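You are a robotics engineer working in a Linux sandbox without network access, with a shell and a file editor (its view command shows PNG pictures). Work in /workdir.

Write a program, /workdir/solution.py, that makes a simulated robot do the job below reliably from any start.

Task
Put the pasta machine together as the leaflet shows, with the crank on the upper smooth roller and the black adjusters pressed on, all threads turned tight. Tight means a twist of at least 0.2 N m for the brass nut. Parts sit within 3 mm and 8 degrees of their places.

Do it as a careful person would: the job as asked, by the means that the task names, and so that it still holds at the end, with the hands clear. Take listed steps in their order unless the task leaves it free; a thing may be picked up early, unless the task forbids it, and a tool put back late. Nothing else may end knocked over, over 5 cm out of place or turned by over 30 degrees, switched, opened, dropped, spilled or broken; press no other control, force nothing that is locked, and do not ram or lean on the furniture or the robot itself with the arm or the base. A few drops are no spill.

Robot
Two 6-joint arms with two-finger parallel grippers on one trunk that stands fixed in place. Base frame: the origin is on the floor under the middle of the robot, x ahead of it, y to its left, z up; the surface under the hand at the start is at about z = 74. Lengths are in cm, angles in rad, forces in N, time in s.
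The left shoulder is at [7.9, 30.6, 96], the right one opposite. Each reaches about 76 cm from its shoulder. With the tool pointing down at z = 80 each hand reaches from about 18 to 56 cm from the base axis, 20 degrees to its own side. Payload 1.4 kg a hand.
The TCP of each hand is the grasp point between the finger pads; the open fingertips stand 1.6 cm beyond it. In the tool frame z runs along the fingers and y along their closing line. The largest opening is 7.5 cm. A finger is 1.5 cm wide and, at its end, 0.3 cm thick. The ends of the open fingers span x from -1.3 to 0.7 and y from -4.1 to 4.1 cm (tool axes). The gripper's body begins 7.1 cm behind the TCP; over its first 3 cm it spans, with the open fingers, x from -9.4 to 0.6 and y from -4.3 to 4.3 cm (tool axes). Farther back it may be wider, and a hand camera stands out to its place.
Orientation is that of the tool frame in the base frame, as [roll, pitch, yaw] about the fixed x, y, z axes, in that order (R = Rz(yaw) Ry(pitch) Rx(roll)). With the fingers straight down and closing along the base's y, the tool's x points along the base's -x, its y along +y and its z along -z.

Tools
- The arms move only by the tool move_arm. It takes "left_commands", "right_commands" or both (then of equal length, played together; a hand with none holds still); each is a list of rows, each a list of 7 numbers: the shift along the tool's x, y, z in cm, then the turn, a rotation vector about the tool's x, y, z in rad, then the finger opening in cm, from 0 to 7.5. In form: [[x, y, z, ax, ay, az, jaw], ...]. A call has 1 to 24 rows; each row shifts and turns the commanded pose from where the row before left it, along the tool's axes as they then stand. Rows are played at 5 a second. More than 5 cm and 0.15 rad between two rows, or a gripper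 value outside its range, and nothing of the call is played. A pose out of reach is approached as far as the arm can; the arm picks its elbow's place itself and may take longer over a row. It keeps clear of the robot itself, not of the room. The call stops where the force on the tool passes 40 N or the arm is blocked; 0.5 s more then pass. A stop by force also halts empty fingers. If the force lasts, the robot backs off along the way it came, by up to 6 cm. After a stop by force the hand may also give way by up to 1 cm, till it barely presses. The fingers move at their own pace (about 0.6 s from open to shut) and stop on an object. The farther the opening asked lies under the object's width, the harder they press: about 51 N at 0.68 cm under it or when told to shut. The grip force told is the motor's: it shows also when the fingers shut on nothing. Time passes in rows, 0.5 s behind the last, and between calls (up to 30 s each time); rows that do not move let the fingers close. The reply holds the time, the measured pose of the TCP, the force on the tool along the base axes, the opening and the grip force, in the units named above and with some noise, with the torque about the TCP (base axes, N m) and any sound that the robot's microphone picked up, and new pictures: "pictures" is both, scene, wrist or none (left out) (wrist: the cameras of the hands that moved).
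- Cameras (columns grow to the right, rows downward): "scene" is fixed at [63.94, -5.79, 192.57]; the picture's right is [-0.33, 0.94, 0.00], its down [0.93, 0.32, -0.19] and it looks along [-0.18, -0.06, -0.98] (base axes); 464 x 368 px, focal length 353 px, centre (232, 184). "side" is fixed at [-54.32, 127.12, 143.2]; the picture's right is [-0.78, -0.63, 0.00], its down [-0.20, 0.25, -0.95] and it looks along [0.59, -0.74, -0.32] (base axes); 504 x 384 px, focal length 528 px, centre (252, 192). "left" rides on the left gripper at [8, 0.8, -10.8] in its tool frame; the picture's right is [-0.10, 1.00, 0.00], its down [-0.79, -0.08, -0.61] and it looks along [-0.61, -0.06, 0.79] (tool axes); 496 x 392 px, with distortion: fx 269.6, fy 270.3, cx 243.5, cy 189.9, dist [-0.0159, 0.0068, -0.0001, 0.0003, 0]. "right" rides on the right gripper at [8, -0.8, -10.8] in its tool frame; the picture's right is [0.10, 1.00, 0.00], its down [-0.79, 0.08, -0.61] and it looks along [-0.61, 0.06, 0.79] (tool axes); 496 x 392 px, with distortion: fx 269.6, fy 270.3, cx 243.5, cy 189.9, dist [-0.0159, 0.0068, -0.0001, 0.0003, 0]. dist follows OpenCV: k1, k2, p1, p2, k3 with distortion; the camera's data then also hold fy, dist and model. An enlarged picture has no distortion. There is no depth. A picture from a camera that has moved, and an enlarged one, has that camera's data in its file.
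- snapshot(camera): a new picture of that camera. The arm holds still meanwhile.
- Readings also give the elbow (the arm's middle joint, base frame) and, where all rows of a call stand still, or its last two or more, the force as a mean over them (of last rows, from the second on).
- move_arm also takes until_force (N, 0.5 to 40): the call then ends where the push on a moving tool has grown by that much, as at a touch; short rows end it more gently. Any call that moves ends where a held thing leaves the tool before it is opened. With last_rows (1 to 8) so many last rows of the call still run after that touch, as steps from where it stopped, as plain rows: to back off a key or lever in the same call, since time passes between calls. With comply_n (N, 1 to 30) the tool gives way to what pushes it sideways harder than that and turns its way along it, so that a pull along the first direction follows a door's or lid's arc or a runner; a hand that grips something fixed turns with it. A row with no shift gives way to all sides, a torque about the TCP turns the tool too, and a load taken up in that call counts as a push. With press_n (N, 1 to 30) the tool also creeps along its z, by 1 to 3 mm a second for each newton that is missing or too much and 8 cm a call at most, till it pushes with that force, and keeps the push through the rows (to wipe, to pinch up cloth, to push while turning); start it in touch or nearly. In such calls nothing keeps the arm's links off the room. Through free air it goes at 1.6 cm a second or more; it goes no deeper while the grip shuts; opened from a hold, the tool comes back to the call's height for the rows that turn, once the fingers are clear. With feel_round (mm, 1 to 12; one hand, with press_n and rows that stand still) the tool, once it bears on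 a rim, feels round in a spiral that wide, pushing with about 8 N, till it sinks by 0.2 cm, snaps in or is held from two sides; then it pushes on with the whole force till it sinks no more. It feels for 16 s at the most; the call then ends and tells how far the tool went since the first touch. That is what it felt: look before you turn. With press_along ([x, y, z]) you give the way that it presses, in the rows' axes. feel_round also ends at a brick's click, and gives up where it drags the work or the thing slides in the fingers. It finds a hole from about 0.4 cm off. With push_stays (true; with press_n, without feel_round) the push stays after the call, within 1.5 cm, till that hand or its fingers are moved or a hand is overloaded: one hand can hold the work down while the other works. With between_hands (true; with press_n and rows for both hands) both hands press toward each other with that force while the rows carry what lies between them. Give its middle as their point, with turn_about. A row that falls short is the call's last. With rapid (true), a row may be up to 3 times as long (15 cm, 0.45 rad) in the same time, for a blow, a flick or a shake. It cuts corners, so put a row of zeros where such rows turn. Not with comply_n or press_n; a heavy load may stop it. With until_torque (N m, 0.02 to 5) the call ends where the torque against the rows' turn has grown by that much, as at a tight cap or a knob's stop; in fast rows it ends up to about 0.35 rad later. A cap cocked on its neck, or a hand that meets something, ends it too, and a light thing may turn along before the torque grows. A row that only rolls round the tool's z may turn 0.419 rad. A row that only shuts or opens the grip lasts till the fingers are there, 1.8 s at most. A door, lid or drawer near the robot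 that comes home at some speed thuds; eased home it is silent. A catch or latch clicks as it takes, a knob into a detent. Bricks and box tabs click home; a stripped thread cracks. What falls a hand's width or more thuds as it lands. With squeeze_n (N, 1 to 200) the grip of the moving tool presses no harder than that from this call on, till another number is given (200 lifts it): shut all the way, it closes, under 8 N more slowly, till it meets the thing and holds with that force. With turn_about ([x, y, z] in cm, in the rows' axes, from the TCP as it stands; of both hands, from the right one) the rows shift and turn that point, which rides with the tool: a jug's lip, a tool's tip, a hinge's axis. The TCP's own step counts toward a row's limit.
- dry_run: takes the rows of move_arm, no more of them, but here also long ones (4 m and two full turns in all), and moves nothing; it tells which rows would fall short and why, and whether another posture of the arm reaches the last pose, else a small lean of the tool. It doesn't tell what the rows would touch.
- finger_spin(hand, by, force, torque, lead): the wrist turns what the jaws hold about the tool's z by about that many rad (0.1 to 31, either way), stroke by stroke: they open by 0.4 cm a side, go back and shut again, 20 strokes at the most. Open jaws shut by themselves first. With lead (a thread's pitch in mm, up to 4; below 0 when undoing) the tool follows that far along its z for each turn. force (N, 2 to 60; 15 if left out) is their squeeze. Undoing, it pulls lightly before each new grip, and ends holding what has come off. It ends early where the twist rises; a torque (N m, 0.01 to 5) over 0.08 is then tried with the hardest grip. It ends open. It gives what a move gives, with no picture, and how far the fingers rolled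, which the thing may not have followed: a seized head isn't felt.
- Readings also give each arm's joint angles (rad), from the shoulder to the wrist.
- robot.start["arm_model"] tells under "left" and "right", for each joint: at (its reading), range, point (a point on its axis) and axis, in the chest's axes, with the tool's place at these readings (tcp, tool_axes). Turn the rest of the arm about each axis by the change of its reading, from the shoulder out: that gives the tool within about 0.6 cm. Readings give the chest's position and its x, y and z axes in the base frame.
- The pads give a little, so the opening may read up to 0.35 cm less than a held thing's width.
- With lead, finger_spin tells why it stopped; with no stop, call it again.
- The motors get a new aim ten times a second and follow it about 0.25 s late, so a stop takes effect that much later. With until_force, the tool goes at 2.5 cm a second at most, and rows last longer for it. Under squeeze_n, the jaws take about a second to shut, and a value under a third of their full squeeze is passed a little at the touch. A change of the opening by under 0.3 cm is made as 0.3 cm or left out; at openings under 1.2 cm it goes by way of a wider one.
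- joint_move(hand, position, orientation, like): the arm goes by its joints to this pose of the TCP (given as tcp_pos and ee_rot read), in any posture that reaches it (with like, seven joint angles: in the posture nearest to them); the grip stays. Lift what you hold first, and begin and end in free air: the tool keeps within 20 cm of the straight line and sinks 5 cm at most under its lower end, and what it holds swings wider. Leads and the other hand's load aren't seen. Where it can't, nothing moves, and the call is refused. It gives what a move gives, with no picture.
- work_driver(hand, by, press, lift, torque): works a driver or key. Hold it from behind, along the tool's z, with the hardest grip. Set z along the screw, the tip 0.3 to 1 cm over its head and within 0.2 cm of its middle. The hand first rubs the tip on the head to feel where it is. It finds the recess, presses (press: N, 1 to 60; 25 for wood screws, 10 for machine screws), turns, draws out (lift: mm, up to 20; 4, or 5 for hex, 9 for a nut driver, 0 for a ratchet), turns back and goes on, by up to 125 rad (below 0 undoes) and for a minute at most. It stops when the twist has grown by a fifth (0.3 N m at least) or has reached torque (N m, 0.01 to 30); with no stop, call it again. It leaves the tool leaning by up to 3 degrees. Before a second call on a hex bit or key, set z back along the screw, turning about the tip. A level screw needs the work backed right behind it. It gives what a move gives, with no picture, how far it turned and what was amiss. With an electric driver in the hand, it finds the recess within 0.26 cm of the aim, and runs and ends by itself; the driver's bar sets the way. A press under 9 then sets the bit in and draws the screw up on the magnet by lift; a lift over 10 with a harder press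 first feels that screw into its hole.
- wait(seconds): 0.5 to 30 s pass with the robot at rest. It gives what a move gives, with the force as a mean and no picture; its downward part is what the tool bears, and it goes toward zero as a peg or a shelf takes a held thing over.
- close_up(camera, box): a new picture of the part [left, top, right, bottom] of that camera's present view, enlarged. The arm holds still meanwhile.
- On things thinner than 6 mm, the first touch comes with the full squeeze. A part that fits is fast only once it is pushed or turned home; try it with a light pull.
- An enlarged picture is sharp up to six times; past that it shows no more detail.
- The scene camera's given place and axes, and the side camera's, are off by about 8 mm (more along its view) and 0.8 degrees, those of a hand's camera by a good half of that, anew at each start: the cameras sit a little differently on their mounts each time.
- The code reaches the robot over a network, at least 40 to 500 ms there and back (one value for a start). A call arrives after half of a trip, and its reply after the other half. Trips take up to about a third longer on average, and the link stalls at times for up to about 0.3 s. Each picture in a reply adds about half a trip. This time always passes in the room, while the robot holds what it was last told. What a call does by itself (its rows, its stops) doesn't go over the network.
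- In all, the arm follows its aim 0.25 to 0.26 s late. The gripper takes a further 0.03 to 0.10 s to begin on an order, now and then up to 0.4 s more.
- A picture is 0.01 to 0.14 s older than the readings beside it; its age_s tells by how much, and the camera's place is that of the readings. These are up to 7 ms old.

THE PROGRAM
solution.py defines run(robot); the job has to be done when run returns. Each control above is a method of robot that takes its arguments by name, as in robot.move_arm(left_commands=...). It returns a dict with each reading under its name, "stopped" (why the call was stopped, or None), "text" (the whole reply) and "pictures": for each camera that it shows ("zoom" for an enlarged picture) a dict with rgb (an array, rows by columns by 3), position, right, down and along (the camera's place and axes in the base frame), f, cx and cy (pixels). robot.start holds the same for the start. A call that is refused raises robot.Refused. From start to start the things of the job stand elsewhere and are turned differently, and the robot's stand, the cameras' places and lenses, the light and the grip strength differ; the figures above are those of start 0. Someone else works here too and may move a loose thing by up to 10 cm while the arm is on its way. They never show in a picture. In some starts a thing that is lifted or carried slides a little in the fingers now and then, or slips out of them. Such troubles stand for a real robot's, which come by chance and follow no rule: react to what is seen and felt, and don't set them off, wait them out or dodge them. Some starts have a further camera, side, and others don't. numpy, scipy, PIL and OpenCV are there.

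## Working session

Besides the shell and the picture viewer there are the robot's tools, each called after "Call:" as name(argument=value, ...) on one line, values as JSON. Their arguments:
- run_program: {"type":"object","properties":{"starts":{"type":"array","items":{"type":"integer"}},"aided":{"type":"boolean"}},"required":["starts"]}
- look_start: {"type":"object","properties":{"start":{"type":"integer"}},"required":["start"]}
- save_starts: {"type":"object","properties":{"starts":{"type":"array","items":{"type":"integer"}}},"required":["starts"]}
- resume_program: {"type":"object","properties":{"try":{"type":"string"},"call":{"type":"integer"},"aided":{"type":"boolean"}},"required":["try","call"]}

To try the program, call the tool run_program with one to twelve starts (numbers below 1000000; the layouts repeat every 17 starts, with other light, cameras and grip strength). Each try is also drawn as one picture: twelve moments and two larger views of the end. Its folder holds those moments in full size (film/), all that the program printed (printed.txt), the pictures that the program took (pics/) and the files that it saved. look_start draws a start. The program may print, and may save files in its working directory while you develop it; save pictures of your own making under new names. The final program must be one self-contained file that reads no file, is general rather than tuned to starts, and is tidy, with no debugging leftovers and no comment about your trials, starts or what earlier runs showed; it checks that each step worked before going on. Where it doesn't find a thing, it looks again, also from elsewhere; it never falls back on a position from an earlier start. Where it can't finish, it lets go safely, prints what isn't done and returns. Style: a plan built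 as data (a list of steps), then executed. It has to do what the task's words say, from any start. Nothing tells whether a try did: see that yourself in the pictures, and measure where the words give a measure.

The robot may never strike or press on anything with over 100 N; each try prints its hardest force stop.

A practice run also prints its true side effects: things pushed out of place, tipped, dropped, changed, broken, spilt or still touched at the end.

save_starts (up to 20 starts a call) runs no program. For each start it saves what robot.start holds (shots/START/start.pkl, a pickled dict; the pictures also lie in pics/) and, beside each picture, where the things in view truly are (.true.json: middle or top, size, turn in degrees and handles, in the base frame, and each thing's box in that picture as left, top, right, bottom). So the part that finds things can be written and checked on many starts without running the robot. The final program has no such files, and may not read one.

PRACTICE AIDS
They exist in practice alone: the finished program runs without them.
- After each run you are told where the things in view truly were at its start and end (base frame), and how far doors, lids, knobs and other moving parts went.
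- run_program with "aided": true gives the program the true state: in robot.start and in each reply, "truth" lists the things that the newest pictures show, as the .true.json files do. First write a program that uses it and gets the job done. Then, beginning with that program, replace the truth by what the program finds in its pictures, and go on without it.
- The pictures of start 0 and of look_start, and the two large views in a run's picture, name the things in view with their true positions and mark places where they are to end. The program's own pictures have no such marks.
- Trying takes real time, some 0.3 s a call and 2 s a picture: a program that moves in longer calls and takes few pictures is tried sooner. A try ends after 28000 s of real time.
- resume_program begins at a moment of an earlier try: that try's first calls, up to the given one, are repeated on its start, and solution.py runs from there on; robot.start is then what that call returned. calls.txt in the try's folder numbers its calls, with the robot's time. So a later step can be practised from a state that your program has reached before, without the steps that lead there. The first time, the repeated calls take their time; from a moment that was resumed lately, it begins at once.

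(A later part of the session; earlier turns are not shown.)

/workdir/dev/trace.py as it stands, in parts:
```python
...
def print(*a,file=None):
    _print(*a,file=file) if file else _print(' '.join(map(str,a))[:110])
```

View /tmp/m.png

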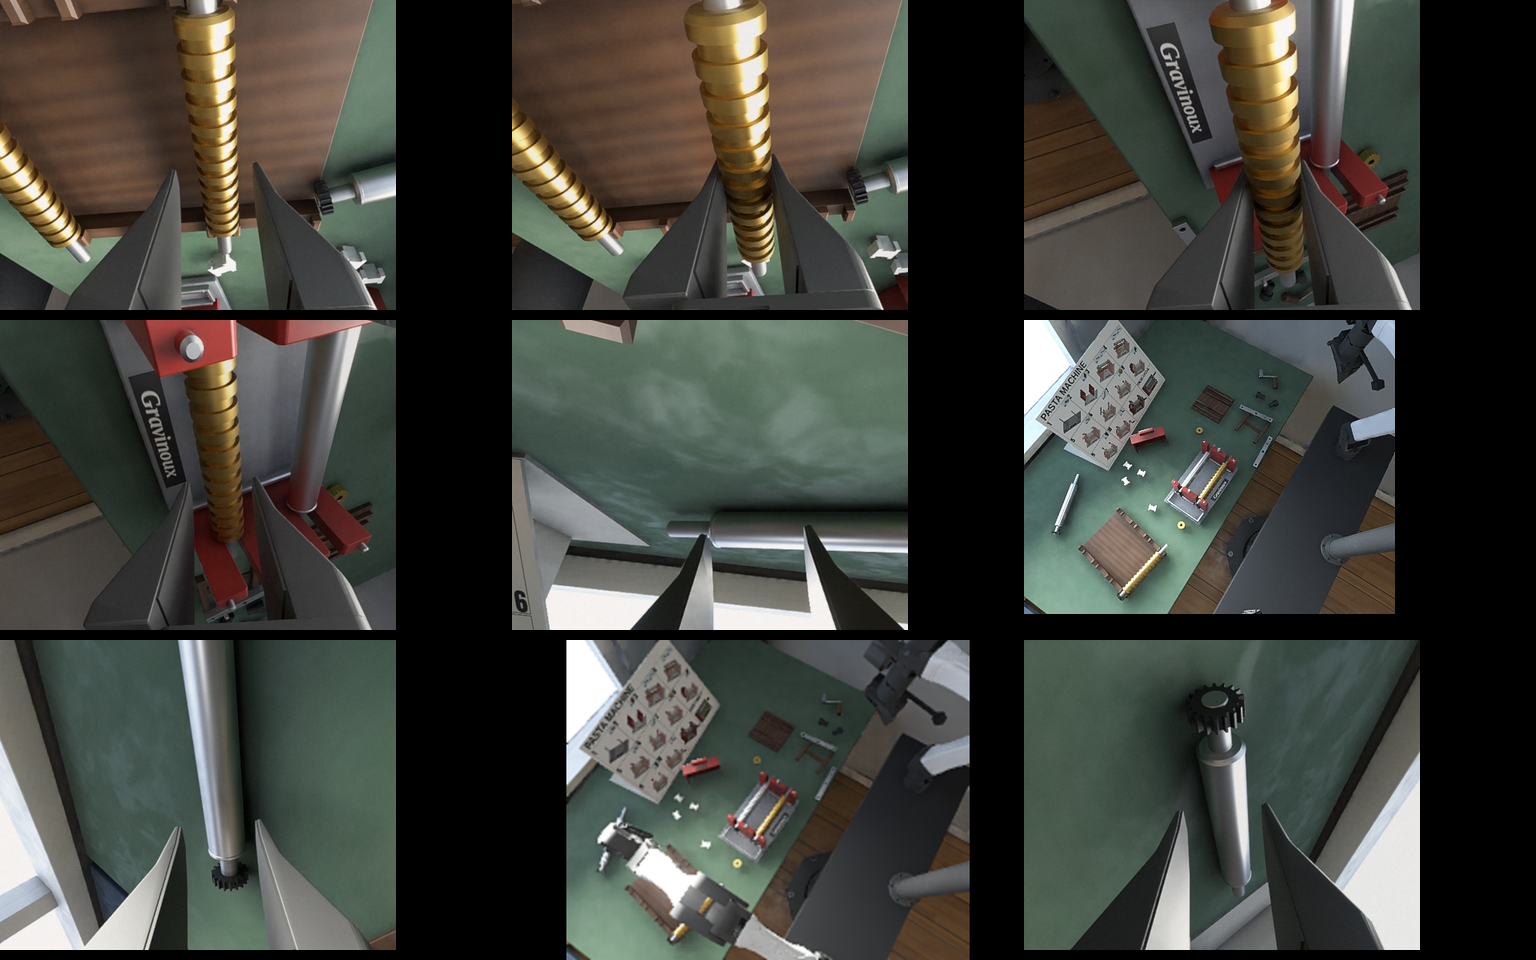

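```bash
cd /workdir; cat src/m_seat.py
```

```text
# ---------------------------------------------------------------- seating a part in the machine

class Seat:
    """Where a part belongs in the machine's frame, and the straight way in.

    gates are the heights over the seat at which the part can catch (at the first also by ledge lower), rest is the
    height to which it sinks by itself, shy is an offset that keeps it off its neighbours till the last gate,
    push lists the forces that send it home, and rolls are the turns about the way in with which it is put on.
    A watched seat takes only such grips as let the hand's camera see the machine."""

    def __init__(self, name, kind, T, gates, out=EZ, ledge=0.0, rest=0.0, shy=(0, 0, 0), most_lean=math.pi, push=(), rolls=(0.0,), watched=True):
        self.name, self.kind, self.T, self.gates, self.out, self.ledge, self.watched = name, kind, T, gates, out, ledge, watched
        self.rest, self.shy, self.most_lean, self.push = rest, np.array(shy, float), most_lean, push
        self.entries = [T @ turn(out, roll) for roll in rolls]

    def stations(self, world, thing, holder=None):
        way = world.machine[:3, :3] @ self.out * (self.gates[0] + HOVER)
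        most_lean = self.most_lean + 8 * DEG * bool(holder)
        return [Station(world, thing, world.machine @ T, way, True, self.watched, most_lean, holder) for T in self.entries]


HOVER = 1.2
PROBES = [math.sqrt(max(0, k - 2)) * np.array([math.cos(2.4 * k), math.sin(2.4 * k)]) for k in range(32)]


def clear_machine(world):
    """Takes fallen parts off the machine; one that has not been seen since it fell is first looked for there."""
    for kind in world.unfound():
        if kind in world.fallen & world.unsought:
            search_closely(world, kind, everywhere=False)
    world.unsought.clear()
    for thing in in_the_way(world, world.machine, [t for t in world.loose() if t.fell and t.score > 0.6]):
        set_aside(world, thing)


def fetch(world, seat):
    """Gets a part for this seat into a hand that can seat it, regripping on the table if need be."""
    for arm in world.arms.values():
        if arm.held:
            look_at_held(world, arm)
            T = handiest(seat.stations(world, arm.held, arm), world.obstacles()) if arm.held.kind is seat.kind else None
            if T is not None:
                return use(world, arm), T
            put_away(world, arm)
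    is_found = lambda least: any(t.score > least for t in world.loose(seat.kind))
    if not is_found(0.6):
        look_over_table(world)
    if not is_found(0.6 if seat.kind in world.fallen or any(kind is seat.kind for kind, _ in world.refuted) else 0.0):
        search_closely(world, seat.kind)
    clear_machine(world)
    for _ in range(10):
        things, options = sorted(world.loose(seat.kind), key=lambda t: t.score < 0.6), []
        if not things:
            raise Trouble(f"no {seat.kind.name} is in sight")
        for thing in things:
            chain = plan_move(world, thing, seat.stations(world, thing))
            if chain:
                price = len(chain) + chain[0][0].best[chain[0][1]] / 8 + 3 * (thing.score < 0.6)
                options.append((price, len(options), thing, chain))
                if price < 2:
                    break
        if not options:
            make_room(world, things)
            continue
        _, _, thing, chain = min(options)
        start, column, station = chain[0]
        arm, T, grip = start.choice(column)
        if pick(world, use(world, arm), thing, T, grip):
            if station.final:
                return arm, station.choice(column)[1]
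            put_down(world, arm, station.choice(column)[1])
    raise Trouble(f"no grip works for the {seat.kind.name}")


class Seating:
    """A held part on its way into a seat."""

    def __init__(self, world, arm, seat, T):
        self.world, self.arm, self.seat, self.thing = world, arm, seat, arm.held
        wanted = inv(world.machine) @ T
        self.T = min((seat.kind.twin_nearest(entry, wanted) for entry in seat.entries), key=lambda entry: gap(entry, wanted)[1])
        self.hold, self.width = arm.hold, arm.width
        self.across = np.array([axis for axis in np.eye(3) if not axis @ seat.out])
        self.target, self.bias, self.tapped, self.highest = np.zeros(3), np.zeros(3), None, {}

    def tool(self, height, aside=(0, 0, 0), twist=0.0):
        """The tool's pose with the part at this height over its seat."""
        T = nudge(self.T, np.concatenate([height * self.seat.out + aside, twist * self.seat.out]))
        return self.world.machine @ T @ inv(self.arm.grasp)

    @property
    def place(self):
        """The offset of the part's tip from its seat, in the machine's axes."""
        return (inv(self.world.machine) @ self.arm.tool @ self.arm.grasp)[:3, 3] - self.T[:3, 3]

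    @property
    def height(self):
        return self.place @ self.seat.out

    @property
    def aside(self):
        return self.place - self.height * self.seat.out

    @property
    def tilt(self):
        return rotvec(inv(self.world.machine) @ self.arm.tool @ self.arm.grasp @ inv(self.T))

    def picture(self):
        """A picture of the part and its seat, already used to place the machine."""
        world, arm = self.world, self.arm
        around = apply(world.machine, self.T[:3, 3] + np.array([(x, y, z) for x in (-4, 4) for y in (-6, 6) for z in (-3, 2)]))
        view = world.close_up(arm, np.vstack([apply(arm.tool @ arm.grasp, arm.held.shape.corners), around]), 1.0)
        if not world.sight_machine(arm, view):
            seen = world.shows_machine(arm, arm.tool[None])[0] and look_at_machine(world, arm) or look_at_machine(world, None)
            if self.seat.watched and not seen:
                raise Trouble("the machine is not where it was")
            view.T = arm.camera
        return view

    def fit_part(self, view, offset, along, sideways):
        """Fits the part near this offset from its seat, with given doubts along its way in and across it."""
        world, arm = self.world, self.arm
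        T = arm.tool @ arm.grasp
        T = pose(apply(world.machine, self.T[:3, 3] + offset), T[:3, :3])
        cov = spread(np.where(self.seat.out, along, sideways), 1.5, world.machine)
        return world.sight_held(arm, view, [T], cov, T[:3, 3])

    def look_in_touch(self, gate):
        """A part that rests on a gate is at a known height; seen from above, that tells its distance from the camera."""
        view, ray = self.picture(), self.sight
        slope = ray @ self.seat.out
        body = self.fit_part(view, self.place, 0.15, 0.15)
        if abs(slope) > 0.3:
            resting = self.fit_part(view, self.place + ray * (gate - self.height) / slope, 0.05 + 0.01 * self.seat.kind.shape.radius, 0.2)
            body = resting if resting.support > body.support - 0.05 else body
        if body.support > 0.45:
            self.arm.hold = inv(view.T) @ body.T
        trace("  in touch", self.place, self.tilt / DEG)

    def move(self, heights, aside, twist=0.0, step=0.6, **options):
        path, start = [], self.arm.tool
        for height in np.atleast_1d(heights):
            path += self.arm.line(self.tool(height, aside, twist), step, start)
            start = self.tool(height, aside, twist)
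        done = self.arm.follow(path, **{"free": False, **options})
        check_hold(self.world, self.arm)
        trace("  move", np.array(heights), aside, "%.1f" % (twist / DEG), "->", self.place, self.tilt / DEG, self.arm.reply[self.arm.hand + "_wrist_force"])
        return done

    def approach(self):
        travel(self.world, self.arm, self.tool(self.seat.gates[0] + HOVER, self.seat.shy), rest=2)
        check_hold(self.world, self.arm)
        look_at_held(self.world, self.arm, freedom=0.5, view=self.picture())
        tools = np.array([self.tool(self.seat.rest), self.tool(self.seat.gates[0])])
        room = clearance(self.world, self.arm, tools, self.arm.width, self.world.obstacles())
        trace("approach room", room, self.arm.kin.margin(tools), self.place, self.tilt / DEG)
        if room.min() < -0.25 or self.arm.kin.margin(tools).min() < -0.01:
            raise Trouble(f"{self.seat.name} has shifted too far in the fingers")
        if np.linalg.norm(self.aside - self.seat.shy) > 0.6 or np.linalg.norm(self.tilt) > 5 * DEG:
            self.move(self.seat.gates[0] + HOVER, self.seat.shy, free=True, rest=2)
            look_at_held(self.world, self.arm, freedom=0.5, view=self.picture())
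        self.hold, self.arm.heard = self.arm.hold, ""

    @property
    def is_beside(self):
        return np.linalg.norm(self.aside) > (1.5 if self.seat.kind is GUARD else 0.8)

    def foot(self, gate):
        """The lowest height at which the part can catch on a gate."""
        return gate - self.seat.ledge * (gate == self.seat.gates[0])

    def is_past(self, gate):
        floor = max(g for g in (*self.seat.gates, self.seat.rest) if g < gate)
        return self.height < self.foot(gate) - min(0.55 * (gate - floor), 0.7) and not self.is_beside

    @property
    def sight(self):
        """The camera's line of sight to the part, in the machine's axes."""
        return unit(self.T[:3, 3] + self.place - apply(inv(self.world.machine), self.arm.camera[:3, 3]))

    def probe(self, count):
        """A place on a spiral round the believed one, drawn out along the camera's line of sight."""
        sight, spot = self.across @ self.sight, PROBES[count] * (0.075 if self.seat.kind.shape.radius > 3 else 0.06)
        return (spot + 0.6 * sight * (spot @ sight)) @ self.across

    def feel_gate(self, gate):
        """Sets the part down off the middle of a gate, so that its height is known well enough to tell a shallow drop."""
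        wanted = 0.65 * unit(np.cross(self.seat.out, self.sight))
        for _ in range(3):
            self.move(gate + 0.9, wanted - self.bias, free=True, rest=2)
            self.move([gate + 0.3, gate - 1.0], wanted - self.bias, step=0.45)
            self.bias += 0.65 * (self.aside - wanted)
            if np.linalg.norm(self.aside - wanted) < 0.3:
                self.look_in_touch(gate)
                break
        self.move(gate + 1.0, self.aside)
        self.move(gate + 1.0, -self.bias, free=True)

    def tap(self, gate, count):
        """Sets the part down lightly on a gate, each time at another place round the believed one."""
        first = gate == self.seat.gates[0]
        on_rod = not first and self.seat.kind in (FRAME, BAR)
        twist = PROBES[count][0] / 90 if on_rod else PROBES[-count][1] / 300 * (count > 4 and self.seat.ledge > 0)
        if first and self.tapped == gate:
            self.bias = np.clip(self.bias + 0.65 * (self.aside - self.target), -1.0, 1.0)
        self.target, self.tapped = self.probe(count), gate
        aside, depth = self.target - self.bias * first, 1.4 + 0.12 * min(count, 12) * on_rod - 0.35 * (self.seat.kind is GUARD)
        if self.is_beside:
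            self.move(self.seat.gates[0] + 1.0, self.aside)
        if count:
            self.move(max(gate + (1.0 if first else 0.75), self.height + 0.5), aside, twist, free=first)
        self.sink_to(gate + 0.7, self.seat.shy)
        if first or not self.is_beside:
            self.move([gate + 0.3, self.foot(gate) - depth][int(self.height < gate + 0.3):], aside, twist, 0.45)
            self.press_on(gate, twist)

    def press_on(self, gate, twist):
        """A part that has sunk lower than it rests on a gate, and meets no force, is held up only by its sideways strain."""
        if not (self.is_past(gate) or self.is_beside):
            self.highest[gate] = max(self.highest[gate], self.height)
            force = self.world.machine[:3, :3] @ self.seat.out @ self.arm.reply[self.arm.hand + "_wrist_force"]
            if force < 2.5 and self.height < self.highest[gate] - (gate - self.foot(gate)) - 0.15:
                self.move(self.height - 1.5, self.aside, twist, 0.45)

    def sink_to(self, height, aside):
        """Lowers the part along its guides; where it sticks, it is eased back and pushed from another side."""
        stalls = 0
        while self.height > height + 0.6 and not self.is_beside:
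            before = self.height
            if stalls == 6:
                raise Trouble(f"{self.seat.name} jams")
            if stalls:
                self.move([before + 0.5, before - 2.5][stalls == 1:], self.aside / 2 + 2 * self.probe(stalls + 1), step=0.5)
            else:
                self.move(max(height, before - 3.5), aside, step=0.9)
            stalls = stalls + 1 if self.height > before - 0.25 else 0

    def insert(self):
        """Takes the part home, or else back out."""
        try:
            self.feed()
        except Trouble:
            if self.arm.held:
                self.withdraw()
            raise

    def feed(self):
        taps, self.tapped = dict.fromkeys(self.seat.gates, 0), None
        self.highest = {gate: gate for gate in taps}
        if self.seat.gates[0] - self.seat.rest < 0.8:
            self.feel_gate(self.seat.gates[0])
        while not self.is_past(self.seat.gates[-1]):
            gate = next(gate for gate in taps if not self.is_past(gate))
            if taps[gate] == len(PROBES):
                raise Trouble(f"{self.seat.name} does not go in")
            self.tap(gate, taps[gate])
            if not self.is_past(gate) and self.seat.kind is GUARD and taps[gate] % 3 == 2:
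                self.move(self.height + 0.8, self.seat.shy)
                look_at_held(self.world, self.arm, view=self.picture())
            elif not self.is_past(gate) and (taps[gate] < 3 or taps[gate] % 3 == 0):
                nearest = min((gate, self.foot(gate)), key=lambda height: abs(height - self.height))
                self.look_in_touch(nearest if abs(nearest - self.height) < 0.45 else self.height)
            taps[gate] += 1
        self.sink_to(self.seat.rest + 0.3, self.aside / 2)
        self.arm.load = 0.0
        self.move(self.seat.rest - 1.2, self.aside / 2, step=0.45)
        point, way = self.arm.grasp[:3, 3], -self.world.machine[:3, :3] @ self.seat.out
        self.thing.snapped = press(self.arm, self.tool(self.height - 0.2, self.aside / 2), way, point, self.seat.push)

    def withdraw(self):
        self.arm.relax()
        self.arm.load = self.seat.kind.weight
        self.move(max(self.height, self.seat.gates[0] + 2 * HOVER), self.aside, step=0.9)

    def release(self):
        self.thing.seat = self.seat.kind.twin_nearest(self.seat.T, self.T)
        self.world.filled[self.seat] = self.thing
        if self.thing not in self.world.things:
            self.world.things.append(self.thing)
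        let_go(self.arm, self.width + RELEASE + 0.1)

    def take_again(self, height):
        """Grips the part anew where it has caught on its way in."""
        world, arm, thing = self.world, self.arm, self.thing
        arm.hold, thing.seat = self.hold, moved(thing.seat, height * self.seat.out)
        travel(world, arm, self.tool(height) @ shift(z=-STAND_OFF), self.width + RELEASE + 0.1, rest=2)
        confirm_machine(world, arm)
        arm.reach(self.tool(height), 0.2, tries=2)
        close_fingers(arm, self.width)
        arm.held, thing.seat = world.filled.pop(self.seat), None
        check_hold(world, arm)
        look_at_held(world, arm, freedom=0.5, view=self.picture())


def measure(world, arm, thing, out=EZ, heights=(0.0,)):
    """How far a hand's camera shows a part out of its seat, and how well the picture bears that out."""
    poses = [world.machine @ moved(thing.seat, height * out) for height in heights]
    view = world.close_up(arm, apply(poses[0], thing.shape.corners), 4.0)
    rows = world.calibration.hand_rows(arm.hand, arm.kin, arm.q, arm.torque, view.T)
    camera = Unknown(view.T, world.calibration.expect(rows) + spread(0.1, 0.2))
    others = [Body(shape, P) for shape, P in world.built([thing])] + world.riders(arm, camera)
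    fit([(view, camera)], others + [Body(thing.shape, poses[0], matched=False)], (16, 12, 8, 5, 3, 2))
    cov = spread(np.where(out, 0.3, 0.04), np.where(out * (thing.kind is CRANK), 5.0, 1.0), world.machine)
    body = None
    for T in poses:
        if body is None or body.support < 0.7:
            other = locate(view, thing.shape, T, cov, T[:3, 3], [(b.shape, b.T) for b in others])
            body = other if body is None or other.support > body.support + 0.05 else body
    offset = (inv(world.machine) @ body.T - thing.seat)[:3, 3]
    trace("measure", thing.kind.name, "support %.2f seen %d" % (body.support, body.seen), offset, world.machine[:3, :3].T @ body.where.offset[3:] / DEG)
    snap("measure", view, others + [body])
    return offset @ out, body.support


def height_in(world, arm, seat, heights, first_look=0):
    """How far the part stands out of its seat, seen from here or else from other sides; a narrow miss takes a second look."""
    thing, glimpses = world.filled[seat], 0
    for looks in range(first_look, first_look + 4):
        if looks:
            look_from_elsewhere(world, arm, apply(world.machine @ thing.seat, thing.shape.outline), [thing])
            confirm_machine(world, arm)
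        height, support = measure(world, arm, thing, seat.out, heights)
        glimpses += support > 0.5
        is_narrow = not looks and 0.25 <= height - seat.rest < 0.45
        if support > (0.64 if seat.kind.sure > 0.6 else 0.5) and not is_narrow or glimpses == 3:
            thing.proven = height < seat.rest + 0.25
            return height
    world.forget(thing)
    raise Trouble(f"{seat.name} is not in its place")


def is_reversed(world, arm, bar):
    """Whether a seated bar has its pin at the wrong end; it is looked at from the side while that is in doubt."""
    lead = bar.pin[0] - bar.pin[1]
    for _ in range(4):
        if abs(lead) > 0.45:
            break
        look_from_elsewhere(world, arm, apply(world.machine @ bar.seat, bar.shape.outline), [bar])
        view = world.close_up(arm, apply(world.machine @ bar.seat, bar.shape.corners), 3.0)
        if world.sight_machine(arm, view) and abs(unit(view.T[:3, 3] - apply(world.machine, bar.seat[:3, 3])) @ world.machine[:3, 1]) < 0.85:
            evidence = pin_evidence(view, world.machine @ bar.seat, world.built([bar]) + [(hand_shape(arm.width), arm.tool)])
            lead += evidence[0] - evidence[1]
            trace("pin at seat", evidence, lead)
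    return lead < -0.1


def install(world, seat):
    """Fetches a part, puts it into its seat and looks whether it is home."""
    heights = (seat.rest, *seat.gates[-2:])
    is_home = lambda height: height < seat.rest + 0.25 or seat.kind in (NUT, ADJUSTER, CRANK)
    if seat in world.filled:
        if not is_home(height_in(world, use(world, nearest_arm(world, seat)), seat, heights, first_look=1)):
            raise Trouble(f"{seat.name} is stuck on its way in")
        return
    arm, T = fetch(world, seat)
    seating = Seating(world, arm, seat, T)
    for attempt in range(3):
        try:
            if not attempt:
                seating.approach()
            seating.insert()
        except Slipped:
            print(f"{seat.name} has left the fingers")
            if np.linalg.norm(seating.aside) > 3:
                raise
        seating.release()
        height = height_in(world, arm, seat, heights)
        if is_home(height) and not (seat.kind is BAR and is_reversed(world, arm, seating.thing)):
            return
        seating.take_again(height)
        if is_home(height):
            seating.withdraw()
            arm.hold, arm.held.pin = arm.hold @ FLIPS[1], np.zeros(4)
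            raise Trouble(f"{seat.name} is the wrong way round")
    seating.withdraw()
    raise Trouble(f"{seat.name} does not go home")


def nearest_arm(world, seat):
    return min(world.arms.values(), key=lambda arm: np.linalg.norm(arm.tool[:3, 3] - apply(world.machine, seat.T[:3, 3])))


ENDS = (("guard", -ROD), ("crank", ROD))
SEATS = ([Seat(f"the side frame at the {end} end", FRAME, shift(x, 0, 1.2), (12.0, 0.62), watched=False) for end, x in ENDS[::-1]]
         + [Seat(f"the {tier} {kind.name}", kind, shift(0, y, z), (11.95 - z,), ledge=0.55)
            for tier, z in (("lower", 5.5), ("upper", 8.1)) for kind, y in ((SMOOTH, 3.5), (RIBBED, -3.5))]
         + [Seat(f"the {side} slide block at the {end} end", BLOCK, shift(x, y, 8.6), (2.1, 1.1))
            for side, y in (("rear", 3.5), ("front", -3.5)) for end, x in ENDS]
         + [Seat(f"the top bar at the {end} end", BAR, shift(x, 0, 10.8), (2.4, 0.6)) for end, x in ENDS]
         + [Seat(f"the brass nut at the {end} end", NUT, shift(x, 0, 11.95), (1.25,), rest=0.67, most_lean=2 * DEG) for end, x in ENDS]
         + [Seat("the gear guard", GUARD, shift(-11.3, 0, 1.2), (10.8, 0.62), shy=(-0.3, 0, 0))]
         + [Seat(f"the adjuster at the {end} end", ADJUSTER, shift(x, 3.5, 12.0), (1.0,), most_lean=2 * DEG, push=(5, 10, 15, 20, 24))
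            for end, x in ENDS]
         + [Seat("the crank", CRANK, shift(9.1, 3.5, 8.1), (2.1,), out=EX, push=(4,), rolls=(QUARTER, -QUARTER))])
```

```bash
cd /workdir; cat src/g_kinds.py src/l_plan.py
```

```text
# ---------------------------------------------------------------- kinds of things: how they rest and how they are gripped

class Rest:
    """One way of lying on the table, and how far a thing may depart from it when it lies on a rack.

    fee is the price of putting a thing down like this."""

    def __init__(self, shape, R=np.eye(4), turns=2 * math.pi, lift=0.0, slack=0.08, tilt=(0.4, 0.4), fee=0.0):
        self.down = shift(z=-apply(R, shape.corners)[:, 2].min()) @ R
        self.T, self.turns, self.slack, self.tilt, self.fee = moved(self.down, (0, 0, lift)), turns, slack, tilt, fee

    def spread(self, T, sideways, yaw=10.0):
        return spread((sideways, sideways, self.slack), (*self.tilt, yaw), T @ inv(self.T))


class Grip:
    """A tool pose in a part's frame, for fingers that open by slack. A poor grip serves only to bring the part to a handier place."""

    def __init__(self, T, width, slack, cost, poor, settled):
        self.T, self.width, self.slack, self.cost, self.poor, self.settled = T, width, slack, cost, poor, settled

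    def room(self, solids):
        """How close the open hand comes to the part itself."""
        balls = hand_balls(self.width + self.slack)
        balls = np.vstack([balls - (0, 0, back, 0) for back in (0, 0.7, 1.5, 3)])
        return (solids.distance(apply(self.T, balls[:, :3])) - balls[:, 3]).min()


def grips(point, closing, width, pitches, backs, approach=-EZ, cost=0.0, poor=False, skews=(0,), banks=(0,), depth=0.0, slack=None, short=0.0):
    """Grips that close on a point: skewed about the approach, banked toward one finger, tipped about the closing line
    and held back along the fingers. depth is the part's size across the closing line, which widens a skewed grip;
    short moves the point toward the side from which a tipped hand comes."""
    found, slack = [], slack or (0.8 if poor else 1.3)
    for across, pitch, back, askew, bank in itertools.product((closing, -closing), pitches, backs, skews, banks):
        square = pose(point, np.array([np.cross(across, approach), across, approach]).T)
        reach = shift(short) @ turn(EY, -pitch * DEG) @ shift(z=-back)
        price = cost + 3 * poor + 2 * (back - backs[0]) + abs(askew) / 10 + abs(bank) / 10
        span = width * math.cos(askew * DEG) + depth * math.sin(abs(askew) * DEG)
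        found.append(Grip(square @ turn(EZ, askew * DEG) @ turn(EX, bank * DEG) @ reach, width, slack + span - width, price, poor, square @ reach))
    return found


def far_grips(point, closing, width, depth, skews, bank=0, cost=0.0, down=-EZ, bites=3):
    """Poor grips with the hand as flat as it can go, each with its mirror image; the shallower the bite, the dearer."""
    pitch, slack = np.interp(bank, (12, 20, 26), (56, 57, 58)), np.interp(bank, (20, 26), (1.2, 0.9))
    return [grip for short, price in ((-0.5, 0), (-0.25, 2), (0.0, 5))[:bites]
            for askew, tilt in sorted({(side * askew, side * bank) for askew in skews for side in (1, -1)})
            for grip in grips(point, closing, width, (pitch,), (1.4,), down, cost + price, True, (askew,), (tilt,), depth, slack, short)]


class Kind:
    """A sort of thing. A long one that has fallen can also lean on something, tipped about the given line."""

    def __init__(self, name, shape, girth, rests, grips=(), axis=EZ, order=1, weight=0.2, sure=0.65, tips_about=None):
        self.name, self.shape, self.girth, self.weight, self.sure = name, shape, girth, weight, sure
        solids = Solids([(shape, np.eye(4))])
        self.grips = [grip for grip in grips if grip.room(solids) > -0.1]
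        self.rests = [Rest(shape, **rest) for rest in rests]
        self.leans = [Rest(shape, turn(tips_about, a * DEG), lift=0.4, slack=0.8, tilt=1 + 6 * tips_about[:2], fee=12.0)
                      for a in (-58, -44, -30, 30, 44, 58) if tips_about is not None]
        self.twins = np.array([turn(axis, k * 2 * math.pi / order) for k in range(order)])

    def rest_of(self, T):
        return max(self.rests + self.leans, key=lambda rest: (rest.T @ self.twins)[:, 2, :3].dot(T[2, :3]).max())

    def levelled(self, T):
        """The pose of a small part without the slight tilt that a fit leaves."""
        ups = (self.rest_of(T).T @ self.twins)[:, 2, :3] @ T[:3, :3].T
        tilt, centre = np.cross(ups[ups[:, 2].argmax()], EZ), pose(apply(T, self.shape.centre))
        return centre @ pose(R=rot(tilt)) @ inv(centre) @ T if self.shape.radius < 2.5 and np.linalg.norm(tilt) < 2.5 * DEG else T

    def twin_nearest(self, T, reference):
        """Of the poses in which the thing looks the same, the one most like the reference."""
        poses = T @ self.twins
        return poses[np.einsum("nij,ij->n", poses[:, :3, :3], reference[:3, :3]).argmax()]


HALF, QUARTER, ROUND = math.pi, math.pi / 2, 72
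SKEWS = (-32, -22, -11, 0, 11, 22, 32)
TIPS = (-56, -50, -42, -33, -22, -11, 0, 11, 22, 33, 42, 50, 56)
RIGHTING = [sign * a for a in (38, 45, 52, 70, 90, 110, 128, 135, 142, 160, 180) for sign in (1, -1)]
UPSIDE_DOWN = turn(EY, HALF)

ROD = 8.3
BASE = Kind("base", base_shape(), 3.0, [{}], [g for x in (-ROD, ROD) for a in range(0, 180, 15)
                                             for g in grips((x, 0, 5.8), rot(EZ * a * DEG) @ EX, 2.0, (42, 50), (0.3,))])
FRAME = Kind("side frame", frame_shape(), 1.0,
             [dict(turns=HALF, lift=0.7, slack=0.3, tilt=(0.7, 1.5), fee=20.0), dict(R=turn(EY, QUARTER), tilt=(3, 3), slack=0.3, fee=12.0)],
             grips((0, 0, 7.8), EX, 1.4, TIPS, (0.0, 0.8), slack=3.6) + grips((0, 0, 7.8), EX, 1.4, TIPS, (0.0, 0.8), cost=3)
             + grips((0, 0, 6.5), EY, 5.7, RIGHTING[:10], (1.1, 1.45), poor=True)
             + [g for side in (1, -1) for z in (5.8, 8.3) for g in grips((0, 0, z), EY, 5.7, TIPS[::2], (1.3,), side * EX, z - 5, True)]
             + [g for side in (1, -1) for y in (5.37, -5.37)
                for g in grips((0, y, 7.5), EY, 2.45, TIPS[::2], (1.4,), side * EX, 4, True, (-18, 0, 18), depth=0.4)]
             + [g for point, approach in (((0, 5, 2.5), -EY), ((0, -5, 2.5), EY), ((0, 5, 6.5), -EY), ((0, -5, 6.5), EY), ((0, 0, 1.7), EZ))
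                for g in grips(point, EX, 1.4, TIPS[::2], (0.4,), approach, 2, True)], order=2, weight=3.9)
RIBBED, SMOOTH = (Kind(name + " roller", roller_shape(name == "ribbed"), 1.0, [dict(lift=0.8, slack=0.7, tilt=(0.1, 2))],
                       grips((0, 0, 0), EY, 2.6, TIPS[2:-2], (0.4, 0.8))
                       + [g for x in (-6, -3, 0, 3, 6) for g in grips((x, 0, 0), EY, 2.6, (-42, -20, 0, 20, 42), (0.7, 1.3), cost=abs(x) / 2, poor=True)]
                       + [g for x in (-6, 0, 6) for g in grips((x, 0, 0), EY, 2.6, (-42, 42), (1.3,), cost=2 + abs(x) / 2, poor=True, banks=(5,))]
                       + grips((0, 0, 0), EY, 2.6, (-54, -42, 42, 54), (1.3,), cost=6, poor=True, skews=(-35, 35), depth=3.5),
                       EX, ROUND, weight, 0.55, EY) for name, weight in (("ribbed", 3.0), ("smooth", 4.2)))
SPINDLE = Shape().rod(0, (0, 0), -7.5, 7.5, 1.3).rod(0, (0, 0), -11.2, 11.2, 0.66).finish()
GEAR = np.array([(x, math.cos(a * DEG), math.sin(a * DEG)) for x in (-9.95, -9.65, -9.35) for a in range(0, 360, 15)])
TOPPLED = ((EX, 90), (EX, 67.6), (EY, 90), (EY, 59.5))


def poor_block_grips():
    """Grips for a slide block that stands far off or has toppled."""
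    found = []
    for closing, width, depth, skews in ((EX, 2.4, 1.9, SKEWS), (EY, 1.9, 2.4, (-33, 0, 33))):
        found += grips((0, 0, 1.25), closing, width, RIGHTING, (1.0, 1.45), poor=True)
        found += grips((0, 0, 1.35), closing, width, (0, 22, 42, 50), (1.0, 1.4), poor=True, skews=skews, depth=depth, short=-0.25)
    for z, bank, cost, across, along in ((1.5, 0, 0, SKEWS, (0, 33, 44)), (1.4, 12, 0, SKEWS, (-44, -33, 0, 33)),
                                         (1.5, 20, 0, SKEWS, (-44, -33, 0, 33)), (1.58, 26, 2, (-22, 0, 22), (-33, 0, 11, 22, 33))):
        found += far_grips(z * EZ, EX, 2.4, 1.9, across, bank, cost) + far_grips(z * EZ, EY, 1.9, 2.4, along, bank, cost)
    for axis, angle in TOPPLED:
        down = -rot(axis * angle * DEG)[2]
        for z, closing, width, depth in ((1.45, axis, 2.4 if axis is EX else 1.9, 1.0), (1.0, np.cross(down, axis), 2.0, 2.0)):
            found += far_grips(z * EZ - 0.55 * down, closing, width, depth, (0, 16, 32), 0, 2, down)
    return found


BLOCK = Kind("slide block", block_shape(), 0.6,
             [dict(turns=HALF), dict(R=UPSIDE_DOWN, turns=HALF, fee=12.0)]
             + [dict(R=turn(axis, a * DEG), tilt=0.4 + 2.6 * axis[:2], fee=8.0 if axis is EX else 12.0) for axis, a in TOPPLED],
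             grips((0, 0, 1.6), EX, 2.4, TIPS, (0.8, 1.15)) + poor_block_grips(), order=2, weight=0.05)
BAR = Kind("top bar", bar_shape(), 0.6,
           [dict(lift=0.6, slack=0.7, tilt=(8, 3)), dict(R=turn(EY, QUARTER), fee=12.0), dict(R=turn(EY, -QUARTER), fee=12.0),
            dict(R=UPSIDE_DOWN @ turn(EX, -5.7 * DEG), tilt=(1, 3), fee=12.0), dict(R=turn(EX, QUARTER), fee=30.0)],
           grips((0, 0, 0.7), EX, 1.6, TIPS, (0.9, 1.2)) + grips((0, -2, 0.7), EX, 1.6, TIPS, (0.9, 1.2), cost=1)
           + grips((0, 1.6, 0.7), EX, 1.6, TIPS, (0.9, 1.2), cost=1)
           + [g for y in (-5.8, 5.8) for g in grips((0, y, 0.8), EX, 1.6, (-56, -45, 45, 56), (1.3,), cost=2, poor=True, skews=(-20, 0, 20), depth=1.5)]
           + [g for a in range(-45, 46, 15) for g in grips((0, 3.5, 1.8), rot(EZ * a * DEG) @ EY, 0.6, TIPS, (1.2,), cost=abs(a) / 20, poor=True)]
           + grips((0, 3.5, 1.7), EY, 0.6, RIGHTING[:6], (1.4,), poor=True) + grips((0, 2, 0.6), EX, 1.6, RIGHTING, (1.0, 1.4), poor=True)
           + [g for side in (1, -1) for g in grips((0, 0, 0.6), EZ, 1.2, TIPS[2:-2], (1.1,), approach=side * EX, poor=True)],
           weight=1.0, tips_about=EX)
PIN = with_pin(Shape(0.05)).finish()
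FLIPS = np.array([shift(z=0.6) @ R @ shift(z=-0.6) for R in (np.eye(4), turn(EZ, HALF), turn(EY, HALF), turn(EX, HALF))])
NUT_TILTS = (90, 62)


def poor_nut_grips():
    """Grips for a nut that stands far off or has toppled."""
    found = grips((0, 0, 1.2), EX, 2.44, RIGHTING, (1.0, 1.45), poor=True)
    found += grips((0, 0, 0.95), EZ, 1.9, (0,), (0.7, 1.2), EX, poor=True, skews=(-15, 0, 15), depth=2.0)
    for z, bank, cost in ((1.5, 0, 0), (1.4, 12, 0), (1.5, 20, 0.5), (1.6, 26, 3)):
        found += far_grips(z * EZ, EX, 2.44, 0, (0,), bank, cost)
    for angle in NUT_TILTS:
        down = -rot(EY * angle * DEG)[2]
        found += far_grips(1.35 * EZ - 0.2 * down, EY, 2.44, 1.1, (0, 15, 30), 0, 3, down, 1)
        found += far_grips(1.1 * EZ - 0.3 * down, np.cross(down, EY), 1.9, 2.0, (0, 22, 45), 0, 2, down)
    return found


NUT = Kind("brass nut", nut_shape(), 0.7,
           [dict(turns=0), dict(R=UPSIDE_DOWN, turns=0, fee=12.0)] + [dict(R=turn(EY, a * DEG), tilt=(0.4, 3), fee=8.0) for a in NUT_TILTS],
           grips((0, 0, 1.35), EX, 2.44, TIPS, (0.8, 1.15)) + poor_nut_grips(), order=ROUND)
GUARD = Kind("gear guard", guard_shape(), 1.2, [{}] + [dict(R=turn(axis, side * QUARTER), fee=12.0) for axis in (EY, EX) for side in (1, -1)],
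             grips((-0.85, 0, 10.0), EY, 5.0, TIPS, (0.9, 1.2)) + grips((-0.85, 0, 10.0), EX, 0.94, TIPS, (0.9, 1.2), cost=9)
             + grips((-0.85, 0, 9.9), EY, 5.0, RIGHTING[:10], (1.45,), cost=2, poor=True)
             + grips((-0.85, 0, 10.0), EX, 0.94, TIPS, (0.9,), poor=True, skews=(-15, 0, 15), depth=1.5)
             + grips((-0.85, 0, 10.0), EX, 0.94, RIGHTING[6:10], (0.9,), cost=3, poor=True), weight=1.0)
ADJUSTER = Kind("adjuster", adjuster_shape(), 0.6,
                [dict(R=turn(EY, QUARTER), tilt=(0.4, 6)), dict(turns=0), dict(R=UPSIDE_DOWN, turns=0, fee=12.0),
                 dict(R=turn(EY, 79 * DEG), tilt=(0.4, 3), fee=4.0)],
                grips((0, 0, 2.7), EX, 2.3, (0, *range(-135, -29, 15), *range(30, 136, 15)), (0.3, 0.8, 1.1))
                + grips((0, 0, 2.5), EX, 2.3, RIGHTING[12:], (1.0, 1.4), poor=True)
                + grips((0, 0, 1.7), EZ, 3.4, (0,), (0.7, 1.2), EX, poor=True, skews=(-15, 0, 15), depth=2.0), order=ROUND, weight=0.1)
CRANK = Kind("crank", crank_shape(), 0.7, [dict(R=turn(EX, side * QUARTER)) for side in (1, -1)],
             [g for side in (1, -1) for g in grips((5.6, 0, -5.5), EZ, 2.0, TIPS[2:-2], (0.8, 1.0), -side * EY)
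              + grips((5.6, 0, -5.5), EZ, 2.0, TIPS, (1.2,), -side * EY, poor=True, skews=(-20, 0, 20), depth=2.0)
              + grips((2.95, 0, -2.8), EX, 0.5, TIPS, (1.1,), -side * EY, poor=True, skews=(-20, 0, 20), depth=2.0)], weight=0.8, sure=0.6)
ROLLER_RACK = Kind("roller rack", roller_rack_shape(), 2.5, [dict(turns=HALF)])
FRAME_RACK = Kind("frame rack", frame_rack_shape(), 1.0, [dict(turns=HALF)])
BAR_RACK = Kind("bar rack", bar_rack_shape(), 0.5, [dict(turns=HALF)])
KIT = {GUARD: 1, FRAME: 2, RIBBED: 2, SMOOTH: 2, BAR: 2, CRANK: 1, BLOCK: 4, NUT: 2, ADJUSTER: 2, ROLLER_RACK: 1, FRAME_RACK: 1, BAR_RACK: 1}
# ---------------------------------------------------------------- choosing hands, grips and places to regrip

STAND_OFF, RELEASE = 4.5, 0.6


class Station:
    """A place of a part, the way by which it comes or leaves, and what each hand's grips cost there.

    With a holder, the only grip is the one that this arm has on the part."""

    def __init__(self, world, thing, T, way=(0, 0, 2.5), final=False, watched=False, most_lean=math.pi, holder=None, fee=0.0):
        kind = thing.kind
        self.world, self.thing, self.way, self.final, self.watched, self.fee = world, thing, np.array(way, float), final, watched, fee
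        self.grips = [Grip(inv(holder.grasp), holder.width, holder.gripped.slack, 0.0, holder.gripped.poor, None)] if holder else kind.grips
        self.poses = world.raised(kind.shape, kind.levelled(T)) @ kind.twins[::max(1, len(kind.twins) // 36)]
        self.tools = self.poses[:, None] @ np.array([g.T for g in self.grips])
        flat = self.tools.reshape(-1, 4, 4)
        lean = np.arccos(np.clip(-flat[:, :3, 2] @ unit(way), -1, 1))
        self.openings = np.array([g.width + (RELEASE if final else g.slack) for g in self.grips])
        openings = np.tile(self.openings, len(self.poses))
        self.costs = np.full((2, len(flat)), np.inf)
        for h, arm in enumerate(world.arms.values()):
            chosen, margin = np.flatnonzero((flat[:, 2, 2] < 0.1) & (lean < most_lean) & (holder in (None, arm))), np.inf
            chosen = chosen[arm.lowest(flat[chosen], openings[chosen]) > world.level + 0.05]
            if watched:
                chosen = chosen[world.shows_machine(arm, flat[chosen] + pose(way) - np.eye(4))]
            for stage in (np.eye(4), shift(z=-STAND_OFF), None):
                tools = flat[chosen] + pose(way) - np.eye(4) if stage is None else flat[chosen] @ stage
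                q, here, _ = arm.kin.solve(tools)
                margin = np.minimum(margin, here)
                good = margin > 0.02
                chosen, margin, q = chosen[good], margin[good], q[good]
            stretch = np.maximum(0, 1.15 - q[:, 2]) ** 2 * (40 if final else 10)
            grazing = np.maximum(0, 0.42 - flat[chosen, 2, :3] @ unit(arm.mount[:3, 3])) ** 2 * 20 * kind.shape.radius * watched
            self.costs[h, chosen] = 0.35 / (margin + 0.02) + 0.6 * (q[:, 4] - QUARTER) ** 2 + 0.6 * lean[chosen] ** 2 + stretch + grazing
            for tool in [tool for hand, tool in world.letdowns if hand is arm]:
                unlike = np.linalg.norm(flat[:, :3, 3] - tool[:3, 3], axis=1) / 2 + np.linalg.norm(flat[:, :3, :3] - tool[:3, :3], axis=(1, 2))
                self.costs[h] += 8 * np.exp(-unlike ** 2)
        self.costs = self.costs.reshape(2, *self.tools.shape[:2]) + [np.inf if final and g.poor else 0 for g in self.grips]
        self.checked = np.zeros(self.costs.shape, bool)

    @property
    def best(self):
        """The cost of each hand and grip, with the part in its handiest turn."""
        return self.costs.min(1).ravel()

    def check(self, solids, entries):
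        """Adds the price of tight room, or rules out what would touch something, for (hand, twin, grip) entries."""
        for h, opening in {(h, self.openings[g]) for h, _, g in entries}:
            t, g = np.array([(t, g) for hand, t, g in entries if hand == h and self.openings[g] == opening]).T
            tools, arm = self.tools[t, g], self.world.arms[HANDS[h]]
            room = clearance(self.world, arm, tools, opening, solids)
            free = np.flatnonzero(room > 0.03)
            for share in (0.25, 0.6, 1.0) * bool(len(free)):
                backed, lifted = tools[free] @ shift(z=-share * STAND_OFF), tools[free] + pose(share * self.way) - np.eye(4)
                room[free] = np.minimum.reduce([room[free], clearance(self.world, arm, backed, opening, solids),
                                                clearance(self.world, arm, lifted, opening - RELEASE, solids)])
            eyes = (tools @ shift(z=-STAND_OFF) @ arm.mount)[:, :3, 3]
            blind = solids.hidden(apply(self.poses[0], self.thing.shape.centre), eyes) & (not self.final)
            self.costs[h, t, g] += np.where(room > 0.03, 0.6 / (np.maximum(room, 0) + 0.1) + 6 * blind, np.inf)
            self.checked[h, t, g] = True

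    def confirm(self, solids, column):
        """Checks one hand and grip; tells whether its cost stands."""
        h, g = divmod(column, len(self.grips))
        t = self.costs[h, :, g].argmin()
        if self.checked[h, t, g]:
            above = lambda T: moved(T, self.way)
            if self.watched and not self.world.sees_machine(self.world.arms[HANDS[h]], above(self.tools[t, g]), self.thing.shape,
                                                            above(self.poses[t]), self.grips[g].width):
                self.costs[h, t, g] = np.inf
            return bool(np.isfinite(self.costs[h, t, g]))
        open_ones = np.argwhere(np.isfinite(self.costs) & ~self.checked)
        order = np.argsort(self.costs[tuple(open_ones.T)] - 100 * ((open_ones[:, 0] == h) & (open_ones[:, 2] == g)))
        self.check(solids, open_ones[order[:40]].tolist())
        return False

    def least_cost(self, solids):
        """The cost of the best grip that works here."""
        prices = np.tile([g.cost for g in self.grips], 2)
        while np.isfinite(self.best.min()) and not self.confirm(solids, (self.best + prices).argmin()):
            pass
        return (self.best + prices).min()

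    def is_open(self, solids):
        return np.isfinite(self.least_cost(solids))

    def choice(self, column):
        """The arm, the part's pose and the grip."""
        h, g = divmod(column, len(self.grips))
        return self.world.arms[HANDS[h]], self.poses[self.costs[h, :, g].argmin()], self.grips[g]


class Floor(Chart):
    """For each point of the table, how far it is from all that stands there and from the table's edge."""

    def __init__(self, world, placed, reserved=()):
        free = np.zeros(self.SIZE, np.uint8)
        self.paint(free, world.outline, 1)
        for points in [apply(T, hull) for shape, T in placed for hull in shape.hulls] + list(reserved):
            self.paint(free, points, 0)
        self.free = ndimage.distance_transform_edt(free) * self.CELL

    def room(self, points):
        return self.read(self.free, points)


def free_spots(world, thing, spared=(), **options):
    """Stations on free patches of the table, in each way of resting and in many headings."""
    floor = Floor(world, world.placed([thing]), spared)
    grid = np.array([(x, y, 0) for x in np.arange(23, 60, 1.5) for y in np.arange(-48, 48.1, 1.5)])
    areas = np.digitize(grid[:, 1], (-25, -10, 0, 10, 25)) + 6 * (grid[:, 0] > 42)
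    reach = np.min([np.linalg.norm(grid[:, :2] - arm.kin.root[:2], axis=1) for arm in world.arms.values()], 0)
    brink = 0.12 * np.maximum(0, 9 + 0.6 * thing.shape.radius - world.inland(grid)) ** 2
    spots = []
    usual = [rest for k, rest in enumerate(thing.kind.rests) if not (k and rest.fee)]
    for rest in usual if thing.kind.rest_of(thing.T) in usual else thing.kind.rests:
        for yaw in np.arange(max(1, round(rest.turns / DEG / 30))) * 30 * DEG:
            T = turn(EZ, yaw) @ rest.down
            T = moved(T, (*-apply(T, thing.shape.centre)[:2], world.level))
            room = floor.room(grid[:, None] + apply(T, thing.shape.outline)).min(1)
            fees = np.where(room > 1.6, 4 / np.minimum(room + 1e-3, 6) + 0.03 * np.abs(reach - 38) + brink, np.inf)
            for area in range(12):
                k = np.where(areas == area, fees, np.inf).argmin()
                if areas[k] == area and np.isfinite(fees[k]):
                    spots.append(Station(world, thing, moved(T, grid[k]), fee=fees[k] + rest.fee, **options))
    return spots


def cheapest_chain(start, spots, goals, solids, hop=5.0):
    """Hops (from, column, to) that take a part from the start to a goal, by way of spots on the table if need be."""
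    prices = np.tile([g.cost for g in start.grips], 2)
    stations = spots + goals
    table = np.array([s.best for s in stations])
    fees = np.array([s.fee for s in stations]) + hop
    for _ in range(400):
        leave, trail, best = (start.best + prices)[None], [], (np.inf, None)
        for _ in range(4 if spots else 1):
            origin, cheapest = leave.argmin(0), leave.min(0)
            arrive = table + cheapest + fees[:, None]
            trail.append((origin, arrive.argmin(1)))
            total = arrive.min(1)
            k = len(spots) + total[len(spots):].argmin()
            if total[k] < best[0]:
                best = (total[k], k, len(trail))
            leave = total[:len(spots), None] + table[:len(spots)] + prices
        if best[1] is None:
            return None
        chain, k = [], best[1]
        for depth in reversed(range(best[2])):
            column = trail[depth][1][k]
            before = trail[depth][0][column]
            chain.insert(0, (stations[before] if depth else start, column, stations[k]))
            k = before
        sure = [s.confirm(solids, column) for a, column, b in chain for s in (a, b)]
        if all(sure):
            return chain
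        for _, _, s in chain:
            table[stations.index(s)] = s.best
    return None


def plan_move(world, thing, goals, spared=()):
    """The hops for a loose thing; goals of None stands for any free spot."""
    solids = world.obstacles([thing])
    start = Station(world, thing, thing.T)
    if not start.is_open(solids):
        return None
    if goals is None:
        return cheapest_chain(start, [], free_spots(world, thing, world.reserved() + list(spared)), solids)
    return cheapest_chain(start, [], goals, solids) or cheapest_chain(start, free_spots(world, thing), goals, solids)


def handiest(stations, solids):
    """The part's pose at the cheapest open one of these stations, or None."""
    while stations:
        station = min(stations, key=lambda s: s.best.min() + s.fee)
        if not np.isfinite(station.best.min()):
            break
        if station.confirm(solids, station.best.argmin()):
            return station.choice(station.best.argmin())[1]
    return None


def blocker_of(world, thing):
    """A part that keeps the hands from this one, or None."""
    near = sorted((t for t in world.loose() if t is not thing and t.kind.grips and t.shifts < 3), key=lambda t: np.linalg.norm(t.centre - thing.centre))
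    is_open = lambda t, gone: Station(world, t, t.T).is_open(world.obstacles([t, *gone]))
    for count in (1, 2, 3):
        for group in itertools.combinations(near[:5], count):
            if is_open(thing, group):
                return next((t for t in group if is_open(t, ())), None)
    return None
```

```bash
cd /workdir/runs/070_start151; python3 - <<'E'
import glob,json
out=[]
for f in sorted(glob.glob('pics/*_zoom.json')):
    n=int(f[5:8]); d=json.load(open(f))
    if d['position'][2]<150 and 100<n<690: out.append('%d:%s'%(n,','.join(str(round(x)) for x in d['position'])))
print(' '.join(out))
E
cd ../..; grep -lE "side frame.* does not go in" runs/06[3-9]*/log.txt; grep -E "side frame.* does not go in" runs/06[3-9]*/log.txt | cut -c1-150
```

```text
121:38,27,98 124:25,11,101 129:32,2,103 131:39,-25,93 134:40,-25,91 140:43,-25,91 143:28,-9,101 146:29,-9,100 158:26,-9,91 162:38,-32,86 169:43,-32,86 172:28,8,97 176:28,8,96 184:28,7,96 188:28,7,96 201:28,7,84 204:29,7,84 208:28,7,84 211:29,7,84 219:29,7,84 226:29,8,84 234:29,8,83 242:29,8,82 250:29,7,82 257:29,7,82 265:29,7,82 273:29,8,82 279:29,8,83 286:30,7,97 289:46,-40,83 296:43,-37,85 305:46,-40,86 308:29,8,97 311:28,8,97 320:29,8,84 323:29,8,84 326:29,8,84 329:29,8,84 336:29,8,84 344:29,8,84 351:29,8,84 359:29,8,84 366:29,7,84 374:29,7,84 381:29,7,84 389:29,8,84 395:31,8,95 400:28,8,95 407:29,7,96 417:29,7,96 425:28,7,96 434:28,7,96 442:29,7,96 455:28,7,96 464:29,6,96 474:29,7,96 485:29,7,96 495:29,7,96 504:46,-40,86 527:35,23,106 529:20,-11,94 532:31,5,99 534:37,-19,103 536:42,-37,86 544:46,-40,85 567:36,15,105 570:32,1,107 574:38,2,110 576:30,-23,96 578:47,-57,82 587:48,-53,80 589:52,-37,98 598:39,-41,85 605:43,-41,85 628:37,28,100 630:12,6,96 633:32,1,100 635:13,8,97 638:52,27,82 646:52,24,82 650:38,20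,98 658:28,29,93 664:29,28,92 666:30,9,104 677:28,9,95 680:49,46,91 689:49,45,89
runs/064_start135/log.txt
runs/067_start137/log.txt
runs/064_start135/log.txt:c263 p87 t458 TROUBLE the side frame at the crank end does not go in 
runs/064_start135/log.txt:c389 p118 t683 TROUBLE the side frame at the crank end does not go in 
runs/067_start137/log.txt:c380 p104 t719 TROUBLE the side frame at the guard end does not go in 
```

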